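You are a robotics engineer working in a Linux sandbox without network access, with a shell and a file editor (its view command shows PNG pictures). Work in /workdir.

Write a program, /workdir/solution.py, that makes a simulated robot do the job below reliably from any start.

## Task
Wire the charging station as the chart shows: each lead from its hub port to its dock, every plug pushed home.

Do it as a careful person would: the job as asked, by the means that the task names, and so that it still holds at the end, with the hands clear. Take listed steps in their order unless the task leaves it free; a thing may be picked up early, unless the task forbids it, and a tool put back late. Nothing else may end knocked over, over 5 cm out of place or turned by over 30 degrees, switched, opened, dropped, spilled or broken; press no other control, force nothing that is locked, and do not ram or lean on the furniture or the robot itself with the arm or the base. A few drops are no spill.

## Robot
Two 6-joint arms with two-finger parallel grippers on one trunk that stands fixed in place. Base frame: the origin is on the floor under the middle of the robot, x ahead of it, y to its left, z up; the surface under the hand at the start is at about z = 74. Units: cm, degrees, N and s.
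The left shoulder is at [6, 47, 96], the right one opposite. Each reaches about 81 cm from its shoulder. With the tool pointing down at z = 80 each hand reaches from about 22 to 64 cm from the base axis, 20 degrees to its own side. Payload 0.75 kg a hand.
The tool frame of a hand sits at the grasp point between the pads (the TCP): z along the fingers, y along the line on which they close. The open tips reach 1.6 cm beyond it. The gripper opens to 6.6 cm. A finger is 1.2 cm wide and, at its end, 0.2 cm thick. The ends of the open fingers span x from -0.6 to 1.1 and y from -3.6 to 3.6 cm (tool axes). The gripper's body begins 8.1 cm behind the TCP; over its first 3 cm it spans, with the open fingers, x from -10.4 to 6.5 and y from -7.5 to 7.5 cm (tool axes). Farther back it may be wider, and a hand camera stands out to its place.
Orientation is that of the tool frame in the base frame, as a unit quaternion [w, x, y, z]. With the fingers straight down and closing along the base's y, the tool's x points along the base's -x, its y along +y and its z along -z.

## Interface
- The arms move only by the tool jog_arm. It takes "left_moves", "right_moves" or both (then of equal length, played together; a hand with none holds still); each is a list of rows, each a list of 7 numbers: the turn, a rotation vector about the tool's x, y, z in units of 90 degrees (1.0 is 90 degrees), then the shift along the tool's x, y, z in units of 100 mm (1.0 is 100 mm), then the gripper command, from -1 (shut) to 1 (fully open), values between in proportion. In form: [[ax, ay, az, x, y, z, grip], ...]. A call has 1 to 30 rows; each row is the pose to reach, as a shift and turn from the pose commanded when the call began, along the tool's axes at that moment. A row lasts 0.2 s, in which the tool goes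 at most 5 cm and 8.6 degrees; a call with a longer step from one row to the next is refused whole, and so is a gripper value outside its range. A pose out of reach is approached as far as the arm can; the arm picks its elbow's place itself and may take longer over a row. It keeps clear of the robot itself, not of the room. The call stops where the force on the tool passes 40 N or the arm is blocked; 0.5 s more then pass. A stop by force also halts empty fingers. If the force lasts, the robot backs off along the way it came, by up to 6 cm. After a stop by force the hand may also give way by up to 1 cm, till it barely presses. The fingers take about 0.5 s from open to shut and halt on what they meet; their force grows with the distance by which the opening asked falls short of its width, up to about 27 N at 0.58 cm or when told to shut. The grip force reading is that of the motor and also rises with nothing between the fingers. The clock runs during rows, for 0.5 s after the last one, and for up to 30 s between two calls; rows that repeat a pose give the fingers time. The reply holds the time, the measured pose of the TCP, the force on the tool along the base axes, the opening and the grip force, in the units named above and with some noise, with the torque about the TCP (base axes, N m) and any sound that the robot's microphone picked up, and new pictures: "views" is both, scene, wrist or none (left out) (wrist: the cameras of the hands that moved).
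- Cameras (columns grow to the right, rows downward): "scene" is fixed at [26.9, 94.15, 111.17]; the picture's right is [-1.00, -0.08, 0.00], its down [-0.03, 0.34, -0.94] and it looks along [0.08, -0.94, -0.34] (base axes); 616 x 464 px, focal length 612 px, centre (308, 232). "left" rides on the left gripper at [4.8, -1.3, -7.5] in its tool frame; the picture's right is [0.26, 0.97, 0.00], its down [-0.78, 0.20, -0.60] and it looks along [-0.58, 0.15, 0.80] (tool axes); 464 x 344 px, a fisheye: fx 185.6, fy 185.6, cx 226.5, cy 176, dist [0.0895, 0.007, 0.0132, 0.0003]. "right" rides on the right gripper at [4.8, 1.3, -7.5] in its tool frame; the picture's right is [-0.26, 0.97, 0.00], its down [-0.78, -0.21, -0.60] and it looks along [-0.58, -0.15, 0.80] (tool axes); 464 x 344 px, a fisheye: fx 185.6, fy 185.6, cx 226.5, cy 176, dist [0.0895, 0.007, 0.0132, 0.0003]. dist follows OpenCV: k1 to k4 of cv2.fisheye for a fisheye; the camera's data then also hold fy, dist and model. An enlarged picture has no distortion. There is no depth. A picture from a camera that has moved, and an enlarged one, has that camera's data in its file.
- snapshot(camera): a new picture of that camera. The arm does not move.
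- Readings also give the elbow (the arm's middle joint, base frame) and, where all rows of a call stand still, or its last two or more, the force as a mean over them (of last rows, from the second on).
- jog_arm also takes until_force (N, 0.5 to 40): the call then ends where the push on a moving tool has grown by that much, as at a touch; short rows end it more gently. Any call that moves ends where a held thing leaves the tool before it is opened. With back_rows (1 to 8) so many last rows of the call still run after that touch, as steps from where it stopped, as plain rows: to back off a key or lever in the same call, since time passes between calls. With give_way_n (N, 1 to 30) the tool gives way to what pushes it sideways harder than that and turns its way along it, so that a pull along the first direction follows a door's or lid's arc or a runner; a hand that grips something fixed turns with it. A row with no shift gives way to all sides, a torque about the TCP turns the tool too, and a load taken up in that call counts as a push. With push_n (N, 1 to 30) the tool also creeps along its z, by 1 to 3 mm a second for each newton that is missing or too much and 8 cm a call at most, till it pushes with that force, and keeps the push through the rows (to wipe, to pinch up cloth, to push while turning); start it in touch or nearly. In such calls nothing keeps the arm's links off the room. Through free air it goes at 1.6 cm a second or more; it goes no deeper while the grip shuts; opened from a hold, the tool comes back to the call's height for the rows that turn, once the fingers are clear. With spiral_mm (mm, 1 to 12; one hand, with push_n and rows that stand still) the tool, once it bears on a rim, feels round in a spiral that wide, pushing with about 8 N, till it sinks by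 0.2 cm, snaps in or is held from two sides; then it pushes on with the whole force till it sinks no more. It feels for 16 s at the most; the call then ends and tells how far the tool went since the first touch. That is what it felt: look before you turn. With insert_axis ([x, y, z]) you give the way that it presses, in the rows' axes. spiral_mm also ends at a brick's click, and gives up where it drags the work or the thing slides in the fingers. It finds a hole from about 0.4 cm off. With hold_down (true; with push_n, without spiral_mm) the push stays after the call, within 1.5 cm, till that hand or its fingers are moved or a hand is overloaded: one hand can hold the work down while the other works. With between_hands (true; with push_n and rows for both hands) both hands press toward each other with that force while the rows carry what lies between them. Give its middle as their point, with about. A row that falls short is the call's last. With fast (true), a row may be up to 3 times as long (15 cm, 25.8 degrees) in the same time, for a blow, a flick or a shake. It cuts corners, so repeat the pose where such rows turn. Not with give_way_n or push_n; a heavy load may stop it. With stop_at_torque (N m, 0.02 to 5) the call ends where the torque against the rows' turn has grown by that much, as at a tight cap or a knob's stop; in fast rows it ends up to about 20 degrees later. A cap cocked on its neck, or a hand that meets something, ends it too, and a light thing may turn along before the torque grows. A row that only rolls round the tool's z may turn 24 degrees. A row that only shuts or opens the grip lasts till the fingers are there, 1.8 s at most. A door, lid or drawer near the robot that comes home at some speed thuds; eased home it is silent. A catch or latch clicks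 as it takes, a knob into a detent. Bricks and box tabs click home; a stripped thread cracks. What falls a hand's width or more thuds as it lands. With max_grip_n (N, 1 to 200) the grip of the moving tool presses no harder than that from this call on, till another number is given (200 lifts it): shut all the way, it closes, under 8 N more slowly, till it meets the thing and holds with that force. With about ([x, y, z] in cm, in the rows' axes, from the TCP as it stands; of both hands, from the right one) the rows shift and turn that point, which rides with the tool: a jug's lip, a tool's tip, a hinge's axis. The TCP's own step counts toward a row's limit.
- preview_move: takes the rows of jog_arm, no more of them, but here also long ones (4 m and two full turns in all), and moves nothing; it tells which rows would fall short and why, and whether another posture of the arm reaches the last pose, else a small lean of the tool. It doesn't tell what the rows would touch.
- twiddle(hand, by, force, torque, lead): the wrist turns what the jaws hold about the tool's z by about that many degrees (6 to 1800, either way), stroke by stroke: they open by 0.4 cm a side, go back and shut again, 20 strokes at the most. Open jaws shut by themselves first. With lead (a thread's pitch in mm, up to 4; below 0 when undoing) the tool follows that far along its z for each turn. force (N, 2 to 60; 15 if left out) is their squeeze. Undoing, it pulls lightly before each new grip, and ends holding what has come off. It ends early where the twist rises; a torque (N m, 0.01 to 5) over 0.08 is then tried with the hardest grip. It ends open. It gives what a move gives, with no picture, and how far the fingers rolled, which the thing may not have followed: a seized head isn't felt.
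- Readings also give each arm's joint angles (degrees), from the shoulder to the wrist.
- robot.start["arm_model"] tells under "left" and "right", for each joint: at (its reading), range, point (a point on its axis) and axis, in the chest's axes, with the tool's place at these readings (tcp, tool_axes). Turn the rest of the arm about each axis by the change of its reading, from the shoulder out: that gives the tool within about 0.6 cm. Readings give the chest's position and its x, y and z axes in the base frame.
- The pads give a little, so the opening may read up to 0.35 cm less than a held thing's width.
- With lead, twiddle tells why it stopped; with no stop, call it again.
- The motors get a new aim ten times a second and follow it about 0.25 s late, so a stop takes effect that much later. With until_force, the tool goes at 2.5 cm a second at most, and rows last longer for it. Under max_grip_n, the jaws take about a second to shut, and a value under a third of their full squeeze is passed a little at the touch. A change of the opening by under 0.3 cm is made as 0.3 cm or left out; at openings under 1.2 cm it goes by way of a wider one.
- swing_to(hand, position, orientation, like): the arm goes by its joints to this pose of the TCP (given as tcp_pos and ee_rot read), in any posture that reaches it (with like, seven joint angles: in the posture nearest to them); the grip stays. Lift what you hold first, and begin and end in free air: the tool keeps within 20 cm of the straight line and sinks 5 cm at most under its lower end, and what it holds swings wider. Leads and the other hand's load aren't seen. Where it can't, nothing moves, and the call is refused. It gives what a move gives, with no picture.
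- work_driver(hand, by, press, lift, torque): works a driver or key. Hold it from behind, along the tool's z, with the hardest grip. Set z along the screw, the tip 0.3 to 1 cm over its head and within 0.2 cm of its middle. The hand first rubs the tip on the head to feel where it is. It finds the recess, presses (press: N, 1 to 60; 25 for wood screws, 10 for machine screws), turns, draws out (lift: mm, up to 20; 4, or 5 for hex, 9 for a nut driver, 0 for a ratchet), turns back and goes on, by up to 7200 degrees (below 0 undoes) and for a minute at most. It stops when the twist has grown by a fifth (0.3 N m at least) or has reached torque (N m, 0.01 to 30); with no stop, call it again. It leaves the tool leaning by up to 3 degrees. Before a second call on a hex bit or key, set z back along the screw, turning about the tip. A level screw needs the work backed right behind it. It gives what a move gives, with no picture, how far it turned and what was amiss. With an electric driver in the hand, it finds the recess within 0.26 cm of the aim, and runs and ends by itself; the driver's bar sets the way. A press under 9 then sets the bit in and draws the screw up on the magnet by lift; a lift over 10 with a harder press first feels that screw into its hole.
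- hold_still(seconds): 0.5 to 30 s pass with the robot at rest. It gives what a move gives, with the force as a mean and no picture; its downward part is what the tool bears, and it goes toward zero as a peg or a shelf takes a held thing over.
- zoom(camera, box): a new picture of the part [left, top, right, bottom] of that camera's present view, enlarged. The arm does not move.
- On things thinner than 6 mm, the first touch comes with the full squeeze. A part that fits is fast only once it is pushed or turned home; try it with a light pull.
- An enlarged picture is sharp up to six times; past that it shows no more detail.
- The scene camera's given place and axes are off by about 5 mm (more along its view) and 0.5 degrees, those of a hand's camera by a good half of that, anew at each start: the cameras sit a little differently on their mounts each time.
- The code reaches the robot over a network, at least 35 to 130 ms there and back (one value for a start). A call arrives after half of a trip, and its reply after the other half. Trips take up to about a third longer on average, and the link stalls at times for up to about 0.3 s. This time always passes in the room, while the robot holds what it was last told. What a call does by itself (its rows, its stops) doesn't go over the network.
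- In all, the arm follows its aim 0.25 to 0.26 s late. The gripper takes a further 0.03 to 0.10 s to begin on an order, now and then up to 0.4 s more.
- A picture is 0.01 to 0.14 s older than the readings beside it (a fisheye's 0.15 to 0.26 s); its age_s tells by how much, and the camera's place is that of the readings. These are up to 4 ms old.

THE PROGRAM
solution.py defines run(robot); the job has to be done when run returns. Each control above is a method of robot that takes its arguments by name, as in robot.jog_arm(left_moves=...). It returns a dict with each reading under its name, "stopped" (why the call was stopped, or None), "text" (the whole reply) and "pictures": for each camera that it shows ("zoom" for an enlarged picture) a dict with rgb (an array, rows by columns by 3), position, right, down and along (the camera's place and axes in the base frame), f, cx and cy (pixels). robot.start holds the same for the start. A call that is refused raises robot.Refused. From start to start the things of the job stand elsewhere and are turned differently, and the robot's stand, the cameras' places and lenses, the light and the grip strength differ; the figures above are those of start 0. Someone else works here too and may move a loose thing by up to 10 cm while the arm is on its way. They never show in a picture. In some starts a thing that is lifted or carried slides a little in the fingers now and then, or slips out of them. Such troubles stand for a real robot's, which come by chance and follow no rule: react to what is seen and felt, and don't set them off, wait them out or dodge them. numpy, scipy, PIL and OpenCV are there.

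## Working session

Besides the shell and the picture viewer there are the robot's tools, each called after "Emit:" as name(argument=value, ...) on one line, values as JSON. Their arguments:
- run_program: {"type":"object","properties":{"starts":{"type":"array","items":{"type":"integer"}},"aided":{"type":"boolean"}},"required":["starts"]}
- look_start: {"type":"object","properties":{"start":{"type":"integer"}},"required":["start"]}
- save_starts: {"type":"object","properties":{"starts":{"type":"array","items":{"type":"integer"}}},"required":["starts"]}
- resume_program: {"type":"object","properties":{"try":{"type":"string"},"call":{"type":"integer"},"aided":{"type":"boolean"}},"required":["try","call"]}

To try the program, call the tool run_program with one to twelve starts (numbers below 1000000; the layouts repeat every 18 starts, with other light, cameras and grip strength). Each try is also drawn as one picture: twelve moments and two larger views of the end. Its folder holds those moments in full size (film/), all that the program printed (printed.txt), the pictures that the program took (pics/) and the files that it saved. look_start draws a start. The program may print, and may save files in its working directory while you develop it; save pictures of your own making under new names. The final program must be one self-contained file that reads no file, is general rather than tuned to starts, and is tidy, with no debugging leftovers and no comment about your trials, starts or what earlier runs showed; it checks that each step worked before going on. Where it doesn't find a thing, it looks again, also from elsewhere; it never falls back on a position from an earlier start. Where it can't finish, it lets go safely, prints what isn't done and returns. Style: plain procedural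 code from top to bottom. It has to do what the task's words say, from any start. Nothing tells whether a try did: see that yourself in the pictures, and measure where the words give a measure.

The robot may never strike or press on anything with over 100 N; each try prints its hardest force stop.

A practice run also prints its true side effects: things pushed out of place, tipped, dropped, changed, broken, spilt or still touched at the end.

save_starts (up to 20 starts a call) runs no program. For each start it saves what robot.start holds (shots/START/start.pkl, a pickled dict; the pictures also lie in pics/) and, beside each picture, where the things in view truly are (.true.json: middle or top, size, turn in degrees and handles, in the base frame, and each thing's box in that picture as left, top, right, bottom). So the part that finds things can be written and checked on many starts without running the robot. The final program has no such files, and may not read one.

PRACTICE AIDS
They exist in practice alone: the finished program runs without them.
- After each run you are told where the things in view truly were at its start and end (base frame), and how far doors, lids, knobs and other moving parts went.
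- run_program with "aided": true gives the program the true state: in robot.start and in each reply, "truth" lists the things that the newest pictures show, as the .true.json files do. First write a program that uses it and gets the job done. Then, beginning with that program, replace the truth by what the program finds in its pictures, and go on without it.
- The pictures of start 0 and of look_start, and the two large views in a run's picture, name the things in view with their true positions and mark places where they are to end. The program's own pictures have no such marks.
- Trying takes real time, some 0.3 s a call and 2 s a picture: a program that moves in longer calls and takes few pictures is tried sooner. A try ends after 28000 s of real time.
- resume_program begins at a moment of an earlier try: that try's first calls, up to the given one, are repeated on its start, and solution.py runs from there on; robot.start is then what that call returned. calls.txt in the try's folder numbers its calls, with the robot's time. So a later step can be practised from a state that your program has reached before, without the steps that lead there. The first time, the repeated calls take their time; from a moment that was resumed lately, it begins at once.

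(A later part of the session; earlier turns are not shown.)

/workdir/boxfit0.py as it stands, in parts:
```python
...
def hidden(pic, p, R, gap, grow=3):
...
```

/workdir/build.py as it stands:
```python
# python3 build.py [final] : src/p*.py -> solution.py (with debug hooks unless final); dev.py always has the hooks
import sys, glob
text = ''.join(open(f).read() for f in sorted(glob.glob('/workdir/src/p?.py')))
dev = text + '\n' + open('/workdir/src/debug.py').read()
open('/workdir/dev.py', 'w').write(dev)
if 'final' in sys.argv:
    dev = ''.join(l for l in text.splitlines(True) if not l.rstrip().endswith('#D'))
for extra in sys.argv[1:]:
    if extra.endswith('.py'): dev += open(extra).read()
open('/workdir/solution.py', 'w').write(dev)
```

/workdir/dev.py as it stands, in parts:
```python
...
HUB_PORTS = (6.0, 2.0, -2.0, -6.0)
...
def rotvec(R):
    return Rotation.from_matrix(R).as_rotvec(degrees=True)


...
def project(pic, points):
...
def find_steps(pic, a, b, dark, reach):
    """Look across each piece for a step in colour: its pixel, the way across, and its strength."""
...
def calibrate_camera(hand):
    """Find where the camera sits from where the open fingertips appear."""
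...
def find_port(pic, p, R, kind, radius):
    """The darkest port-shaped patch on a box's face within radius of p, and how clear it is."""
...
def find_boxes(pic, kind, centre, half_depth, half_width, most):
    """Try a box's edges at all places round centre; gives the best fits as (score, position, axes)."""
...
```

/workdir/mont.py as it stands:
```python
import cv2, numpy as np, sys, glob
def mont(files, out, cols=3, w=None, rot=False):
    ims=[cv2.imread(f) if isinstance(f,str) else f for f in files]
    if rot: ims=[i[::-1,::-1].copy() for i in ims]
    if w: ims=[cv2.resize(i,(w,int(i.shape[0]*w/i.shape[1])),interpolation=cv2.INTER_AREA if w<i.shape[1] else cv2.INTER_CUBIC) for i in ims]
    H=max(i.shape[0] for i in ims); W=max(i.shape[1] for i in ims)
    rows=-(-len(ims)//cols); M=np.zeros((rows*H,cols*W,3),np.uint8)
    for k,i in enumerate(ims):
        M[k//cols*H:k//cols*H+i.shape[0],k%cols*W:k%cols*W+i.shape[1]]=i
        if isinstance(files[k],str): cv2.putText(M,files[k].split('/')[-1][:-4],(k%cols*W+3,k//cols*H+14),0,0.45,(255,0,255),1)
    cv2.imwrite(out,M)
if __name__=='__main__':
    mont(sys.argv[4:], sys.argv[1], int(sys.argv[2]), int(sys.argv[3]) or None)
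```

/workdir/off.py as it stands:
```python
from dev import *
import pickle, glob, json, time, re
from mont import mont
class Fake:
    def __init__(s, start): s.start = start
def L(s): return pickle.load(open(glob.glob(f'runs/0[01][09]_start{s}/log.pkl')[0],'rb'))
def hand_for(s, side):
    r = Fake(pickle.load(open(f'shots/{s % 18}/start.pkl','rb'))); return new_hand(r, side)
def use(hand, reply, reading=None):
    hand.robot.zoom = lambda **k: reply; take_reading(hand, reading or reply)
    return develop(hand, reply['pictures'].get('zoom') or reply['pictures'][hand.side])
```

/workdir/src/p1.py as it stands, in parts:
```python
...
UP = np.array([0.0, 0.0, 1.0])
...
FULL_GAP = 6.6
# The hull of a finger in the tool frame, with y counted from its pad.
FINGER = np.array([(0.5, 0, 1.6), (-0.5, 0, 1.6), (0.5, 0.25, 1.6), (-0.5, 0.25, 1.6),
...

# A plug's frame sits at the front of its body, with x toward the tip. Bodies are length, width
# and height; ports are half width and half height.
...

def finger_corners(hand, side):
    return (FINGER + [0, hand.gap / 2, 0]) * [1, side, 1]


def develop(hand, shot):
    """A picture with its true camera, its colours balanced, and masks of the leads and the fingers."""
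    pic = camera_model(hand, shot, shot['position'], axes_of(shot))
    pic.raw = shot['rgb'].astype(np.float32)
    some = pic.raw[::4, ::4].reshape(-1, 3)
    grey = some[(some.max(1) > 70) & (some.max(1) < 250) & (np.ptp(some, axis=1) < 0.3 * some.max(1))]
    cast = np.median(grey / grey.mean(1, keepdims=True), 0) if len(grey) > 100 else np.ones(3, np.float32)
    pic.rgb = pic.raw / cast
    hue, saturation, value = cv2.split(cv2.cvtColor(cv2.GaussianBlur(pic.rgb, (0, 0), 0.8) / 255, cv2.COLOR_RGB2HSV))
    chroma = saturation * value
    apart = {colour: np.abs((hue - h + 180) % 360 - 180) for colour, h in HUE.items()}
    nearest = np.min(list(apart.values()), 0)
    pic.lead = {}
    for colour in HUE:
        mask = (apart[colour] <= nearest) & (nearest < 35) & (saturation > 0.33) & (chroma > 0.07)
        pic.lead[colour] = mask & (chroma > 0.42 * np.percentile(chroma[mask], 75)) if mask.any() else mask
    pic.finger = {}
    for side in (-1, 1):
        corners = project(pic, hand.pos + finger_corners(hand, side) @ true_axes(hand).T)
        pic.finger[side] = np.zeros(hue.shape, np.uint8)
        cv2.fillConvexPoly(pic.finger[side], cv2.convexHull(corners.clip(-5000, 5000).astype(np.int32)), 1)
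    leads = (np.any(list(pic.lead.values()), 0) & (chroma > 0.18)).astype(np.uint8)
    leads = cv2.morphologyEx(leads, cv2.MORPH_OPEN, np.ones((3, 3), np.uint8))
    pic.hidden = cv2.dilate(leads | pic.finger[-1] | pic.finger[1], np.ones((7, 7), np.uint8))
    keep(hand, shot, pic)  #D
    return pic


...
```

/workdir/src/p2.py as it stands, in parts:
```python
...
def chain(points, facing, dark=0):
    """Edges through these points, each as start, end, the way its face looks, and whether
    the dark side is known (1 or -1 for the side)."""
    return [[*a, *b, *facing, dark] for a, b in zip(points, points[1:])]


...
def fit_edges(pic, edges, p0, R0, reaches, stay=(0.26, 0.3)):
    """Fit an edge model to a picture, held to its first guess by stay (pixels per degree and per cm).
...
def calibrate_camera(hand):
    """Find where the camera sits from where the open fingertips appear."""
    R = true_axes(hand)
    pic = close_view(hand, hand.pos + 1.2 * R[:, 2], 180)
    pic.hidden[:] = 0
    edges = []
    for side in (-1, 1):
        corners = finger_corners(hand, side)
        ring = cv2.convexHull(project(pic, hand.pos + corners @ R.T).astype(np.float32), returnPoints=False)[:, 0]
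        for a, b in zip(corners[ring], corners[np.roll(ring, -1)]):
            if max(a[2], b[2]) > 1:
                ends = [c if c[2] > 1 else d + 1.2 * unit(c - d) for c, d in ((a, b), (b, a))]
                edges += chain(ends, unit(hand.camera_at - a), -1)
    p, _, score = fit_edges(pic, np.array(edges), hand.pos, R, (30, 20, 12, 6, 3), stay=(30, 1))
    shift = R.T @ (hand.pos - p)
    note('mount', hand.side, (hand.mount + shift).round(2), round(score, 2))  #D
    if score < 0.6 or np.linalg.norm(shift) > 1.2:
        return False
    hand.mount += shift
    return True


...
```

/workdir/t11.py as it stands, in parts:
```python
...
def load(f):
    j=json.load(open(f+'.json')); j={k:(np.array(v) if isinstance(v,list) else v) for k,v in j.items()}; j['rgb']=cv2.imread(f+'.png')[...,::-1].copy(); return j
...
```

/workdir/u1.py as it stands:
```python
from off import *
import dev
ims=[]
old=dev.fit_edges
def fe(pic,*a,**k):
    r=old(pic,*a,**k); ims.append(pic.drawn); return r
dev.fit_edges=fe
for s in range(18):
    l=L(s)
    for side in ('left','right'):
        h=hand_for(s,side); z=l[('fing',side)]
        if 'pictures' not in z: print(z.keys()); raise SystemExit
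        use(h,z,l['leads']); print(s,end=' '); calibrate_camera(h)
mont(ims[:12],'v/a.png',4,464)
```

View /workdir/v/a.png

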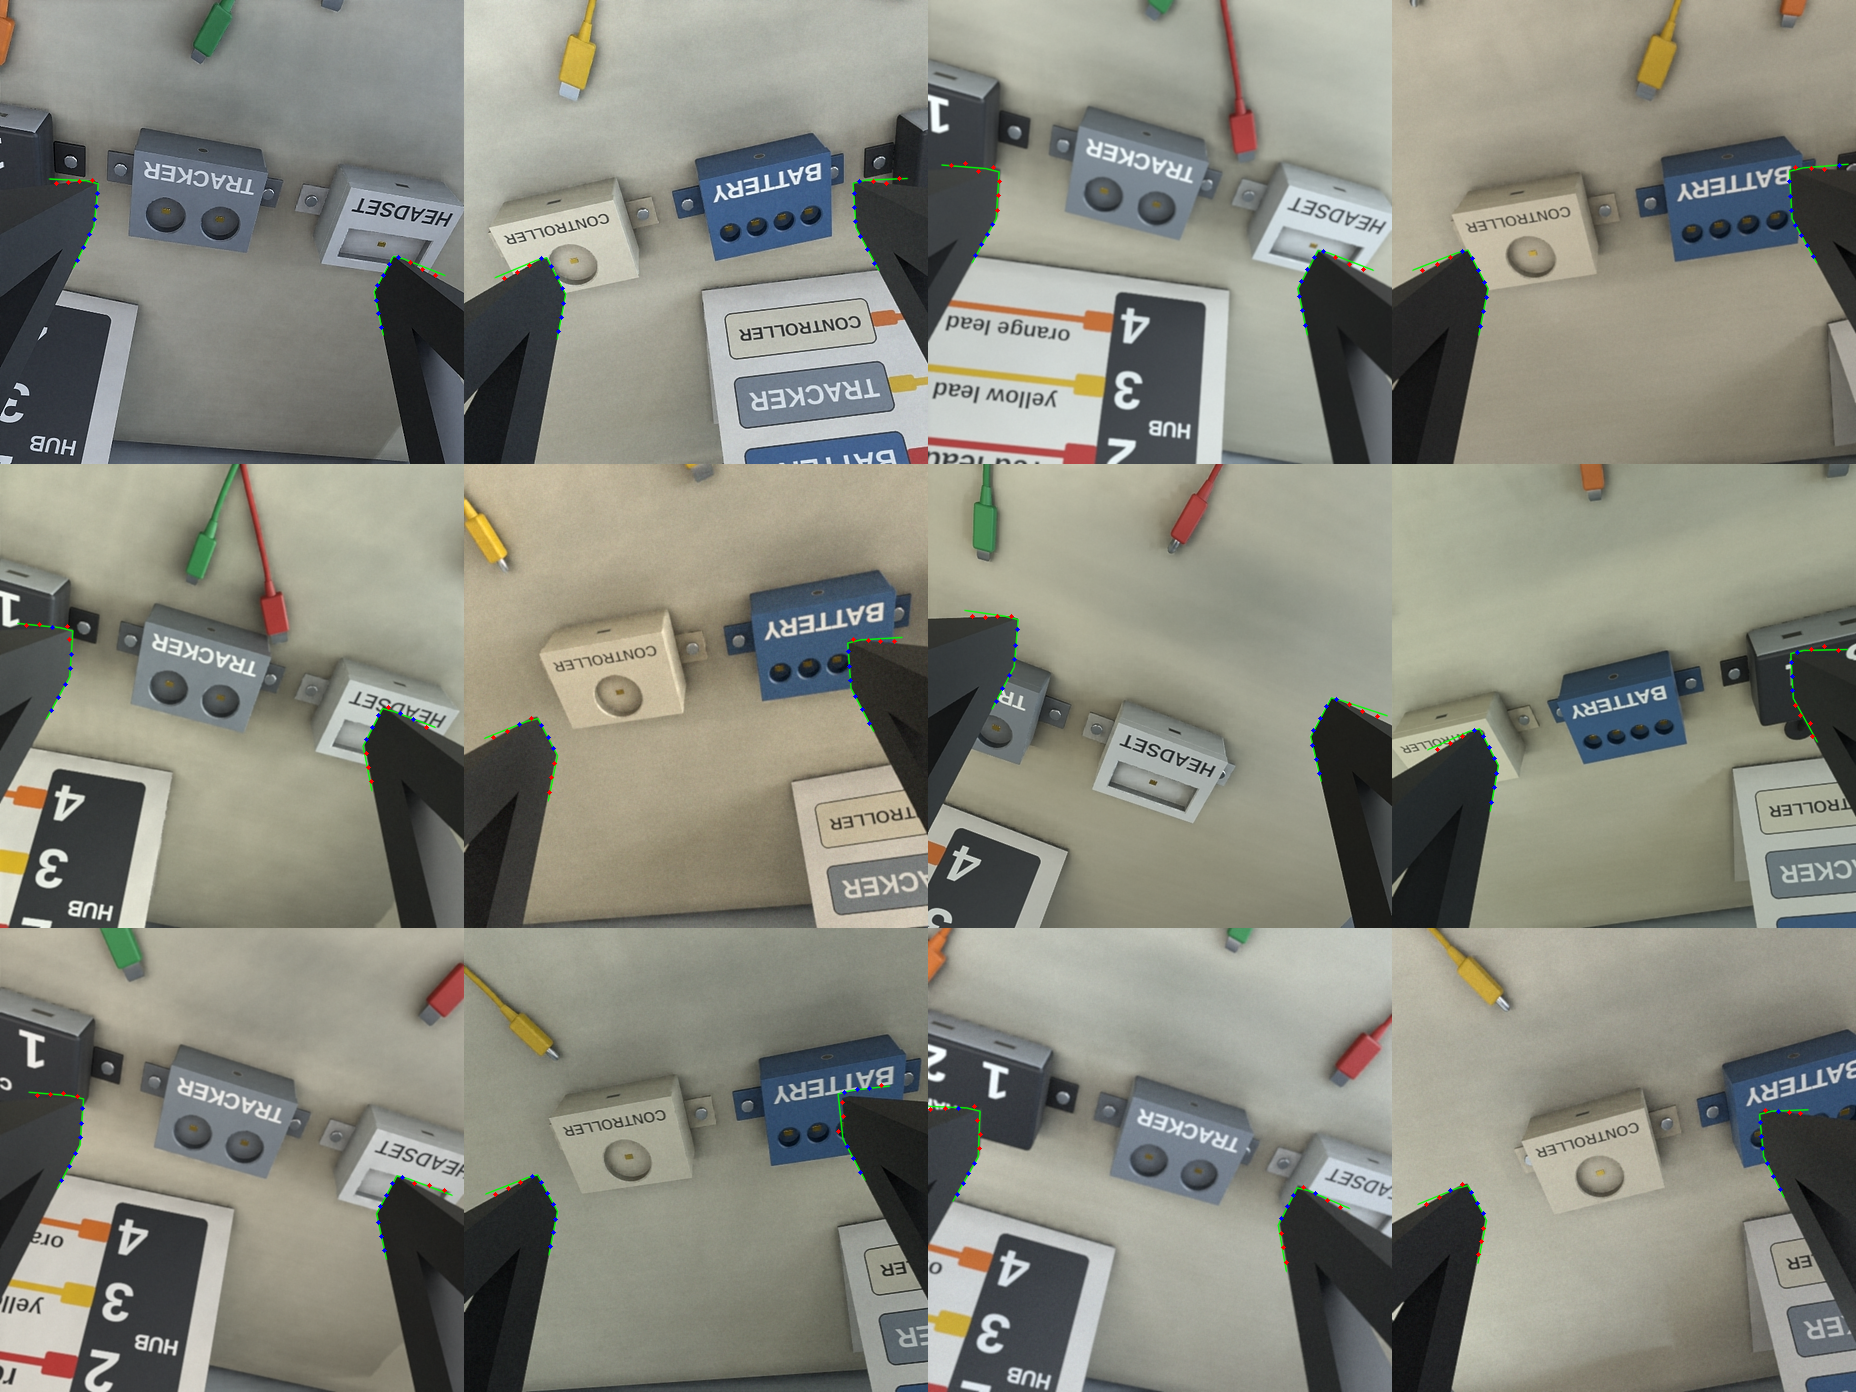

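```bash
cd /workdir && cat > u2.py <<'EOF'
from off import *
import dev
D=[]
for s in range(18):
    l=L(s)
    for side in ('left','right'):
        h=hand_for(s,side); pic=use(h,l[('fing',side)],l['leads']); pic.hidden[:]=0; calibrate_camera.__globals__['note']=lambda *a:None
        D.append((h,pic))
def model(P,gap,sg):
    x1,x2,t,sx,sy,fx,fy=P; E=[]
    for side in (-1,1):
        g=gap/2; V=np.array([[x1+sx*1.6,g+t+sy*1.6,0],[x1,g+t,1.6],[x1,g,1.6],[x2,g,1.6],[x2-fx*1.6,g+fy*1.6,0]])*[1,side,1]
        E+= [(V[k],V[k+1])[::side] for k in range(4)]
    return np.array(E)
P=np.array([.8,-.2,.25,.25,.45,.35,.1]); M=np.zeros((36,3))
for i,(h,pic) in enumerate(D):
    h2=SimpleNamespace(**vars(h)); h2.mount=np.zeros(3)
    sv=dev.close_view; dev.close_view=lambda *a:pic
    f=dev.fit_edges; out=[]
    dev.fit_edges=lambda *a,**k:(out.append(f(*a,**k)),out[-1])[1]
    calibrate_camera(h2); dev.fit_edges=f; dev.close_view=sv
    M[i]=h.read.T@(h.pos-out[0][0])+[.3,0,0]
T=[np.array([.2,.4,.6,.8]),np.array([.5]),np.array([.2,.5,.8]),np.array([.2,.4,.6,.8])]
def pts(P,h,m):
    E=model(P,h.gap,h.sign); A=[];B=[]
    for j,(a,b) in enumerate(E):
        for t in T[j%4]: A.append(a+(b-a)*(t-.1)); B.append(a+(b-a)*(t+.1))
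    return h.pos+(np.array(A)-m)@h.read.T, h.pos+(np.array(B)-m)@h.read.T
for reach in (8,5,3,3):
    obs=[]
    for (h,pic),m in zip(D,M):
        A,B=pts(P,h,m); a,b=project(pic,A),project(pic,B)
        best=max((find_steps(pic,a,b,np.full(len(a),d),reach) for d in (-1,1)),key=lambda o:o[2].sum())
        obs.append(best)
    def res(x):
        r=[]
        for (h,pic),m,(px,n,g) in zip(D,x[7:].reshape(-1,3),obs):
            A,B=pts(x[:7],h,m); r.append(((project(pic,(A+B)/2)-px)*n).sum(1)*np.clip(g/5,0,1))
        return np.r_[np.concatenate(r),x[7:]*1.0,x[7:].reshape(-1,3).mean(0)*20]
    from scipy.sparse import lil_matrix
    x=least_squares(res,np.r_[P,M.ravel()],loss='soft_l1',f_scale=.7,max_nfev=12).x; P=x[:7]; M=x[7:].reshape(-1,3)
    r=res(x)[:36*24].reshape(36,24); print(P.round(3),M.mean(0).round(2),M.std(0).round(2),np.median(np.abs(r)).round(2),(np.abs(r)<1).mean().round(2))
print(np.median(r[::2],0).round(1)); print(M[:6].round(2))
EOF
time python3 u2.py
```

```text
[ 0.82  -0.188  0.14   0.137  0.696  0.361  0.1  ] [-0.    0.    0.05] [0.26 0.18 0.29] 0.22 0.88
[ 0.815 -0.188  0.168  0.163  0.557  0.359  0.099] [-0.    0.    0.05] [0.26 0.18 0.29] 0.16 0.91
[ 0.818 -0.188  0.163  0.164  0.553  0.354  0.096] [-0.    0.01  0.06] [0.26 0.18 0.29] 0.15 0.93
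[ 0.818 -0.188  0.164  0.166  0.546  0.353  0.096] [-0.    0.01  0.06] [0.26 0.18 0.29] 0.15 0.93
[-0.1 -0.1 -0.1  0.  -0.4 -0.1  0.   0.  -0.1 -0.   0.   0.  -0.  -0.1
  0.1  0.2  0.5  0.1  0.1  0.1 -0.  -0.  -0.  -0. ]
[[ 0.12 -0.34 -0.13]
 [ 0.19 -0.14  0.1 ]
 [-0.24  0.09  0.37]
 [-0.24 -0.23  0.45]
 [-0.18  0.11  0.05]
 [ 0.06  0.    0.21]]
real	0m23.369s
user	0m25.430s
sys	0m0.695s
```

```bash
cd /workdir && python3 - <<'EOF'
s=open('src/p1.py').read()
a=s.index("# The hull of a finger"); b=s.index("# A plug's frame")
s=s[:a]+'''# A finger in the tool frame, with y counted from its pad: the outline of its tip as the hand
# camera sees it, and its whole hull.
FINGERTIP = np.array([(1.08, 1.03, 0), (0.82, 0.16, 1.6), (0.82, 0, 1.6), (-0.19, 0, 1.6), (-0.75, 0.15, 0)])
FINGER = np.vstack([FINGERTIP, [(-2.7, 0.68, -5.5), (-2.7, 3, -5.5), (2.6, 0.55, -3.9), (2.4, 2.7, -3.7),
                                (3.1, 0.75, -5.5), (3.1, 3, -5.5), (2.7, 0.75, -6.6), (2.7, 3, -6.6)]])

'''+s[b:]
s=s.replace('''def finger_corners(hand, side):
    return (FINGER + [0, hand.gap / 2, 0]) * [1, side, 1]
''','''def on_finger(hand, points, side):
    return (points + [0, hand.gap / 2, 0]) * [1, side, 1]
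''').replace("finger_corners(hand, side) @","on_finger(hand, FINGER, side) @")
open('src/p1.py','w').write(s)
s=open('src/p2.py').read()
a=s.index("    edges = []\n    for side in (-1, 1):"); b=s.index("    p, _, score = fit_edges(pic, np.array(edges), hand.pos")
s=s[:a]+'''    edges = [edge for side in (-1, 1) for edge in chain(on_finger(hand, FINGERTIP, side), -UP, side)]
'''+s[b:]
open('src/p2.py','w').write(s)
EOF
python3 build.py && python3 u1.py | paste - - | head -8
```

```text
0 mount left [ 0.12 -0.34 -0.13] 0.9	0 mount right [ 0.19 -0.14  0.1 ] 0.9
1 mount left [-0.24  0.09  0.39] 0.64	1 mount right [-0.24 -0.23  0.46] 0.9
2 mount left [-0.17  0.11  0.05] 0.73	2 mount right [ 0.05 -0.    0.22] 0.93
3 mount left [-0.47 -0.14  0.06] 0.93	3 mount right [ 0.24 -0.21  0.27] 0.7
4 mount left [-0.18 -0.16  0.25] 0.77	4 mount right [-0.    0.04 -0.07] 0.97
5 mount left [0.11 0.46 0.37] 0.77	5 mount right [ 0.21  0.25 -0.3 ] 0.97
6 mount left [-0.35  0.2   0.04] 0.77	6 mount right [ 0.02 -0.02  0.04] 0.9
7 mount left [ 0.07 -0.08  0.08] 0.97	7 mount right [0.03 0.15 0.27] 0.84
```

```bash
cd /workdir && cat > u3.py <<'EOF'
from off import *
import dev, sys
dev.note=lambda *a:None
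HUBS={0:(49.5,5.2),1:(48,6),2:(50,4),3:(54.5,-6),4:(49,6),5:(49,10),6:(49.5,5),7:(49.5,-6),8:(50,5),9:(49,5),10:(55.5,5),11:(48.5,4),12:(54,6),13:(44.5,11),14:(49.5,0),15:(49.5,5),16:(54,4),17:(49.5,5)}
out=[]
for s in range(int(sys.argv[1]),18,2):
    l=L(s)
    for side in ('left','right'):
        h=hand_for(s,side); use(h,l[('fing',side)],l['leads']); calibrate_camera(h)
        for k in range(3):
            pic=use(h,l[('rowz',k,side)],l[('row',k)])
            for kind in ('wide','slim','barrel'):
                if kind=='wide' and k==2: continue
                got=[]
                for sc,p,R in find_boxes(pic,kind,np.array([51,h.pos[1],76.4]),9,12,4 if kind=='wide' else 6):
                    if any(np.linalg.norm(p-q)<1 for q in got): continue
                    got.append(p)
                    clear=np.median([find_port(pic,p+R[:,1]*y,R,kind,.15)[1] for y in (HUB_PORTS if kind=='wide' else [0])])
                    out.append((s,side,k,kind,sc,clear,p,rotvec(R),p[:2]-HUBS[s],h.pos,h.read))
pickle.dump(out,open(f'v/scan{sys.argv[1]}.pkl','wb'))
EOF
export OMP_NUM_THREADS=1; time (python3 u3.py 0 & python3 u3.py 1; wait); python3 - <<'EOF'
import pickle,numpy as np
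O=pickle.load(open('/workdir/v/scan0.pkl','rb'))+pickle.load(open('/workdir/v/scan1.pkl','rb'))
T={'wide':[0],'slim':[35,-35],'barrel':[20,-20]}
for kind in T:
    tp=[o for o in O if o[3]==kind and abs(o[8][0])<3.5 and min(abs(o[8][1]-y) for y in T[kind])<3.2]
    fp=[o for o in O if o[3]==kind and not any(o is t for t in tp)]
    best={}
    for o in tp:
        key=(o[0],int(np.sign(o[8][1])) if kind!='wide' else 0)
        if key not in best or o[4]>best[key][4]: best[key]=o
    print(kind,len(best),'true',sorted((round(float(o[4]),2),round(float(o[5]),1)) for o in best.values()))
    print('   false',[(round(float(o[4]),2),round(float(o[5]),1),int(o[8][1])) for o in sorted(fp,key=lambda o:-o[4])[:14]])
    print('   false by clear',[(round(float(o[4]),2),round(float(o[5]),1),int(o[8][1])) for o in sorted(fp,key=lambda o:-o[5])[:10]])
EOF
```

```text
wide 5 true [(0.53, 7.6), (0.55, 6.3), (0.8, 9.8), (0.96, 10.3), (1.0, 9.8)]
   false [(0.78, 9.9, 4), (0.74, 9.4, -3), (0.72, 9.1, 5), (0.7, 10.2, 5), (0.7, 9.0, -3), (0.7, 9.4, 3), (0.69, 9.8, 3), (0.69, 9.6, -3), (0.69, 8.5, 4), (0.67, 11.2, 3), (0.67, 10.0, -4), (0.67, 3.7, -7), (0.66, 5.4, -8), (0.65, 9.7, 4)]
   false by clear [(0.67, 11.2, 3), (0.46, 10.3, 4), (0.7, 10.2, 5), (0.67, 10.0, -4), (0.78, 9.9, 4), (0.6, 9.8, -5), (0.69, 9.8, 3), (0.65, 9.7, 4), (0.56, 9.7, -4), (0.69, 9.6, -3)]
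slim 36 true [(0.67, 3.4), (0.68, 6.2), (0.68, 8.4), (0.71, 7.0), (0.71, 7.1), (0.73, 8.4), (0.74, 9.2), (0.75, 8.2), (0.75, 9.8), (0.77, 8.5), (0.77, 8.5), (0.78, 9.1), (0.79, 9.0), (0.79, 9.4), (0.79, 9.5), (0.79, 9.9), (0.8, 9.1), (0.81, 8.8), (0.81, 9.3), (0.81, 9.6), (0.82, 8.1), (0.82, 8.4), (0.82, 9.4), (0.83, 8.2), (0.83, 8.3), (0.83, 8.5), (0.83, 8.5), (0.83, 9.0), (0.84, 7.1), (0.84, 7.2), (0.84, 7.9), (0.84, 8.3), (0.84, 8.5), (0.84, 10.0), (0.86, 8.0), (0.96, 8.1)]
   false [(0.88, 2.1, 20), (0.87, 1.3, -18), (0.87, 1.5, -19), (0.85, 2.2, 19), (0.81, 1.4, -19), (0.8, 1.3, -19), (0.79, 2.1, 19), (0.78, 1.4, -17), (0.78, 1.1, -20), (0.78, 1.3, -20), (0.77, 1.3, -20), (0.77, 1.4, -20), (0.76, 2.1, 20), (0.76, 2.0, 19)]
   false by clear [(0.58, 8.2, 34), (0.55, 3.5, -1), (0.55, 3.1, -2), (0.56, 3.1, 7), (0.45, 3.0, -7), (0.6, 2.9, -1), (0.58, 2.9, 7), (0.68, 2.9, 2), (0.61, 2.9, -4), (0.45, 2.8, -1)]
barrel 36 true [(0.8, 2.4), (0.84, 6.2), (0.86, 3.0), (0.87, 6.5), (0.87, 7.7), (0.88, 3.1), (0.88, 3.4), (0.88, 6.2), (0.88, 7.0), (0.88, 7.0), (0.88, 7.8), (0.88, 9.8), (0.89, 2.6), (0.89, 3.5), (0.9, 3.3), (0.9, 3.3), (0.9, 3.4), (0.9, 3.6), (0.9, 3.6), (0.9, 6.2), (0.9, 6.3), (0.9, 6.8), (0.9, 8.3), (0.91, 3.5), (0.91, 6.4), (0.91, 7.3), (0.92, 2.9), (0.92, 3.8), (0.93, 3.0), (0.93, 3.2), (0.93, 7.6), (0.94, 2.9), (0.95, 6.7), (0.97, 8.1), (0.99, 2.7), (0.99, 7.1)]
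   false [(0.8, 1.9, 1), (0.78, 4.0, -19), (0.75, 2.1, 33), (0.74, 2.2, -32), (0.73, 2.2, -33), (0.72, 1.9, 6), (0.72, 2.0, 5), (0.72, 2.1, -35), (0.71, 2.0, -1), (0.71, 2.1, 34), (0.7, 2.0, -5), (0.7, 1.9, 5), (0.7, 2.0, -4), (0.7, 1.9, -3)]
   false by clear [(0.69, 5.3, 35), (0.53, 5.1, 34), (0.78, 4.0, -19), (0.62, 2.4, -34), (0.57, 2.4, 34), (0.64, 2.3, 34), (0.58, 2.3, -33), (0.56, 2.3, 35), (0.62, 2.3, 33), (0.62, 2.3, 34)]
real	2m16.940s
user	4m1.396s
sys	0m26.157s
```

```bash
cd /workdir
cut -c1-150 runs/017_start0/printed.txt | head -60; echo; cut -c1-150 runs/018_start0/printed.txt | head -30; echo;  cut -c1-170 runs/019_start10/printed.txt | tail -32
```

```text
offset -0.4 0
    None [-1.14 -0.32  0.01] [-1.9, 1.6, 1.7] []
    0 [-1.03 -0.39  0.07] [-1.9, 1.2, -1.5] []
    3 [-0.81 -0.43  0.07] [-5.3, 3.0, 0.8] []
    6 [-0.76 -0.44  0.06] [-8.4, 2.2, 1.6] []
    10 [-0.64 -0.45  0.05] [-12.4, 2.7, 1.4] []
    14 [-0.54 -0.47  0.06] [-14.8, 2.1, 0.3] []
    18 [-0.16 -0.48  0.07] [-14.2, 0.6, -3.3] ['heard: snap']
    -5 [-0.14 -0.49  0.08] [6.0, -1.5, -0.9] []
    -10 [-0.16 -0.49  0.08] [9.5, 0.1, -1.4] []
    -15 [-0.17 -0.48  0.09] [13.4, -0.5, -2.9] []
    -20 [-0.47 -0.5   0.07] [12.1, 1.8, 1.2] []
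    -25 [-6.39 -4.81 -0.64] [-1.0, -2.6, -0.9] ['heard: pop']
offset -0.7 0
    None [-1.05 -0.57 -0.03] [-1.7, 1.4, 0.4] []
    0 [-1.05 -0.58  0.01] [-2.0, 1.4, -1.0] []
    3 [-1.03 -0.59  0.01] [-5.9, 3.1, 2.4] []
    6 [-0.99 -0.57  0.  ] [-10.0, 5.3, 5.3] []
    10 [-0.67 -0.5  -0.01] [-12.2, 4.0, 2.4] []
    14 [-0.54 -0.51 -0.01] [-16.0, 4.5, 1.8] []
    18 [-0.15 -0.52  0.03] [-12.1, -0.2, -2.2] ['heard: snap']
    -5 [-0.16 -0.5   0.04] [6.6, -1.2, -0.3] []
    -10 [-0.18 -0.51  0.04] [10.9, -1.5, 0.2] []
    -15 [-0.39 -0.49  0.04] [12.6, -0.5, 0.1] []
    -20 [-5.29 -3.82 -0.63] [-1.2, -2.5, -0.6] ['heard: pop']
offset -0.4 0.25
    None [-1.09 -0.39  0.18] [-1.5, 1.5, 0.3] []
    0 [-1.05 -0.25  0.36] [-0.6, 1.7, 0.3] []
    3 [-1.04 -0.27  0.37] [-5.7, 1.9, 2.0] []
    6 [-1.03 -0.28  0.36] [-10.7, 2.9, 2.6] []
    10 [-1.02 -0.29  0.35] [-15.2, 4.1, 2.2] []
    14 [-1.02 -0.29  0.36] [-18.7, 2.7, 0.8] []
    18 [-1.01 -0.3   0.35] [-21.8, 5.5, 4.1] []
offset -0.4 -0.25
    None [-1.01 -0.36 -0.33] [0.0, -1.6, -1.6] []
    0 [-1.01 -0.32 -0.28] [-0.9, 0.2, -1.0] []
    3 [-1.   -0.32 -0.29] [-7.0, 3.5, 1.7] []
    6 [-1.   -0.32 -0.29] [-7.9, 1.5, 0.3] []
    10 [-0.98 -0.32 -0.29] [-12.3, 2.8, 1.1] []
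    14 [-0.97 -0.33 -0.3 ] [-15.1, 3.1, 3.7] []
    18 [-0.98 -0.33 -0.29] [-20.8, 4.4, -2.1] []
offset 0 0
    None [-1.01  0.13 -0.03] [-1.9, 2.0, 0.7] []
    0 [-0.98  0.07  0.04] [-3.1, 2.6, 0.3] []
    3 [-0.98 -0.   -0.04] [-6.4, 2.5, 2.8] []
    6 [-0.98 -0.01 -0.07] [-7.8, 1.1, 0.0] []
    10 [-0.97 -0.02 -0.07] [-11.7, 0.2, -0.2] []
    14 [-0.96 -0.02 -0.07] [-16.2, 1.5, 1.1] []
    18 [-0.95 -0.02 -0.08] [-21.0, 1.2, 0.9] []

    10 29.0 [-0.95 -0.08  0.18] [-13.5, 3.6, 1.8] [1.8 1.3 0.3] [ 2.4  0.  -0.6  0.6 -0.4  0. ] []
    16 29.8 [-0.93 -0.08  0.18] [-17.2, 2.2, 1.0] [2.9 2.2 0.7] [ 3.8 -0.2 -0.9  1.1 -0.5  0.1] []
    19 30.8 [-0.93 -0.12  0.18] [-20.8, 1.3, -0.1] [3.4 2.7 0.9] [ 4.6 -0.3 -1.   1.5 -0.6  0.8] []
    20 31.6 [-0.92 -0.13  0.17] [-22.2, 2.4, 2.6] [3.6 2.9 1. ] [ 4.8 -0.4 -1.   1.6 -0.7  0.9] []
    21 32.5 [-0.92 -0.13  0.17] [-21.3, 1.6, 3.0] [3.8 3.  1.1] [ 5.  -0.4 -1.1  1.6 -0.6  0.7] []
    22 33.3 [-0.91 -0.13  0.17] [-23.8, 2.8, 2.4] [4.  3.2 1.2] [ 5.3 -0.4 -1.1  1.7 -0.7  0.6] []
    23 34.1 [-0.91 -0.14  0.16] [-24.6, 4.9, 1.4] [4.2 3.4 1.2] [ 5.5 -0.5 -1.1  1.8 -0.7  0.5] []
    24 34.9 [-0.91 -0.14  0.16] [-24.3, 4.8, 2.9] [4.3 3.5 1.3] [ 5.8 -0.5 -1.2  1.9 -0.7  0.2] []
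    26 35.8 [-0.9  -0.15  0.16] [-27.1, 3.0, 1.6] [4.7 3.8 1.4] [ 6.2 -0.6 -1.2  2.1 -0.8  0.5] []
    10 37.6 [-0.93  0.25 -0.06] [-10.4, 3.6, -1.3] [1.8 1.  0.6] [ 2.2 -0.1 -0.9  0.4 -0.4 -0.2] []
    20 41.4 [-0.9   0.24 -0.07] [-23.5, 4.5, 0.5] [3.6 2.5 1.3] [ 4.6 -0.5 -1.3  1.3 -0.8  0. ] []
    10 42.3 [-0.92  0.23 -0.07] [-14.8, 4.6, 4.6] [1.8 1.1 0.6] [ 2.3 -0.3 -0.6  0.4 -0.7  0.5] []
[0.79473674 0.54178242 0.27361528]
    push 47.9 [ 0.68 -0.48  0.88] [-22.4, -0.2, 0.1] [-1.8 -0.2 -0.5] [ -2.8  -0.7   3.8   8.3  -0.4 -14.7] []
    push 49.4 [ 0.62 -0.56  0.89] [-1.6, -0.5, 0.7] [0. 0. 0.] [0. 0. 0. 0. 0. 0.] ['stopped in row 5 (left hand): the arm was blocked (hand on someth

    0 [53.68 -0.81 77.29] [-13.5, -11.9, 6.1] [ 0.9 -0.5 -0. ] [-0.9  0.2 -0.2 -0.6 -0.8  0.3] []
[ 53.40506384  64.79215358  47.1199719  -44.82095668  49.65288389
  77.78031606]
    0 [53.69 -0.8  77.27] [-10.6, -5.3, 7.2] [ 0.8 -0.3  0.7] [-0.8 -1.   1.1 -1.1 -1.6  0.6] []
    5 [53.69 -0.8  77.25] [-15.8, -7.3, 6.6] [ 2.2 -1.8  0.3] [-2.5 -0.4  0.6 -1.3 -1.4  0.4] []
    10 [53.7  -0.8  77.24] [-20.1, -8.4, 7.6] [ 3.6 -3.2  0.7] [-4.1 -0.5  0.5 -1.8 -1.5  0.5] []
    13 [53.67 -0.8  77.22] [-22.8, -8.8, 7.7] [ 4.4 -4.   0.9] [-5.  -0.6  0.2 -2.  -1.4  0.3] []
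    16 [53.68 -0.8  77.21] [-25.8, -8.8, 6.8] [ 5.2 -4.8  1.2] [-5.9 -0.7  0.2 -2.3 -1.5  0.4] []
    18 [53.68 -0.8  77.21] [-26.5, -7.8, 6.5] [ 5.7 -5.3  1.3] [-6.6 -0.7  0.1 -2.5 -1.5  0.4] []
    20 [53.68 -0.8  77.2 ] [-26.9, -6.5, 5.7] [ 6.2 -5.9  1.5] [-7.2 -0.7 -0.1 -2.5 -1.4  0.3] []
    22 [53.64 -0.83 77.29] [-4.4, -5.6, 3.9] [0. 0. 0.] [0. 0. 0. 0. 0. 0.] ['stopped in row 1 (right hand): the arm was blocked (hand on something outside); the commande
```

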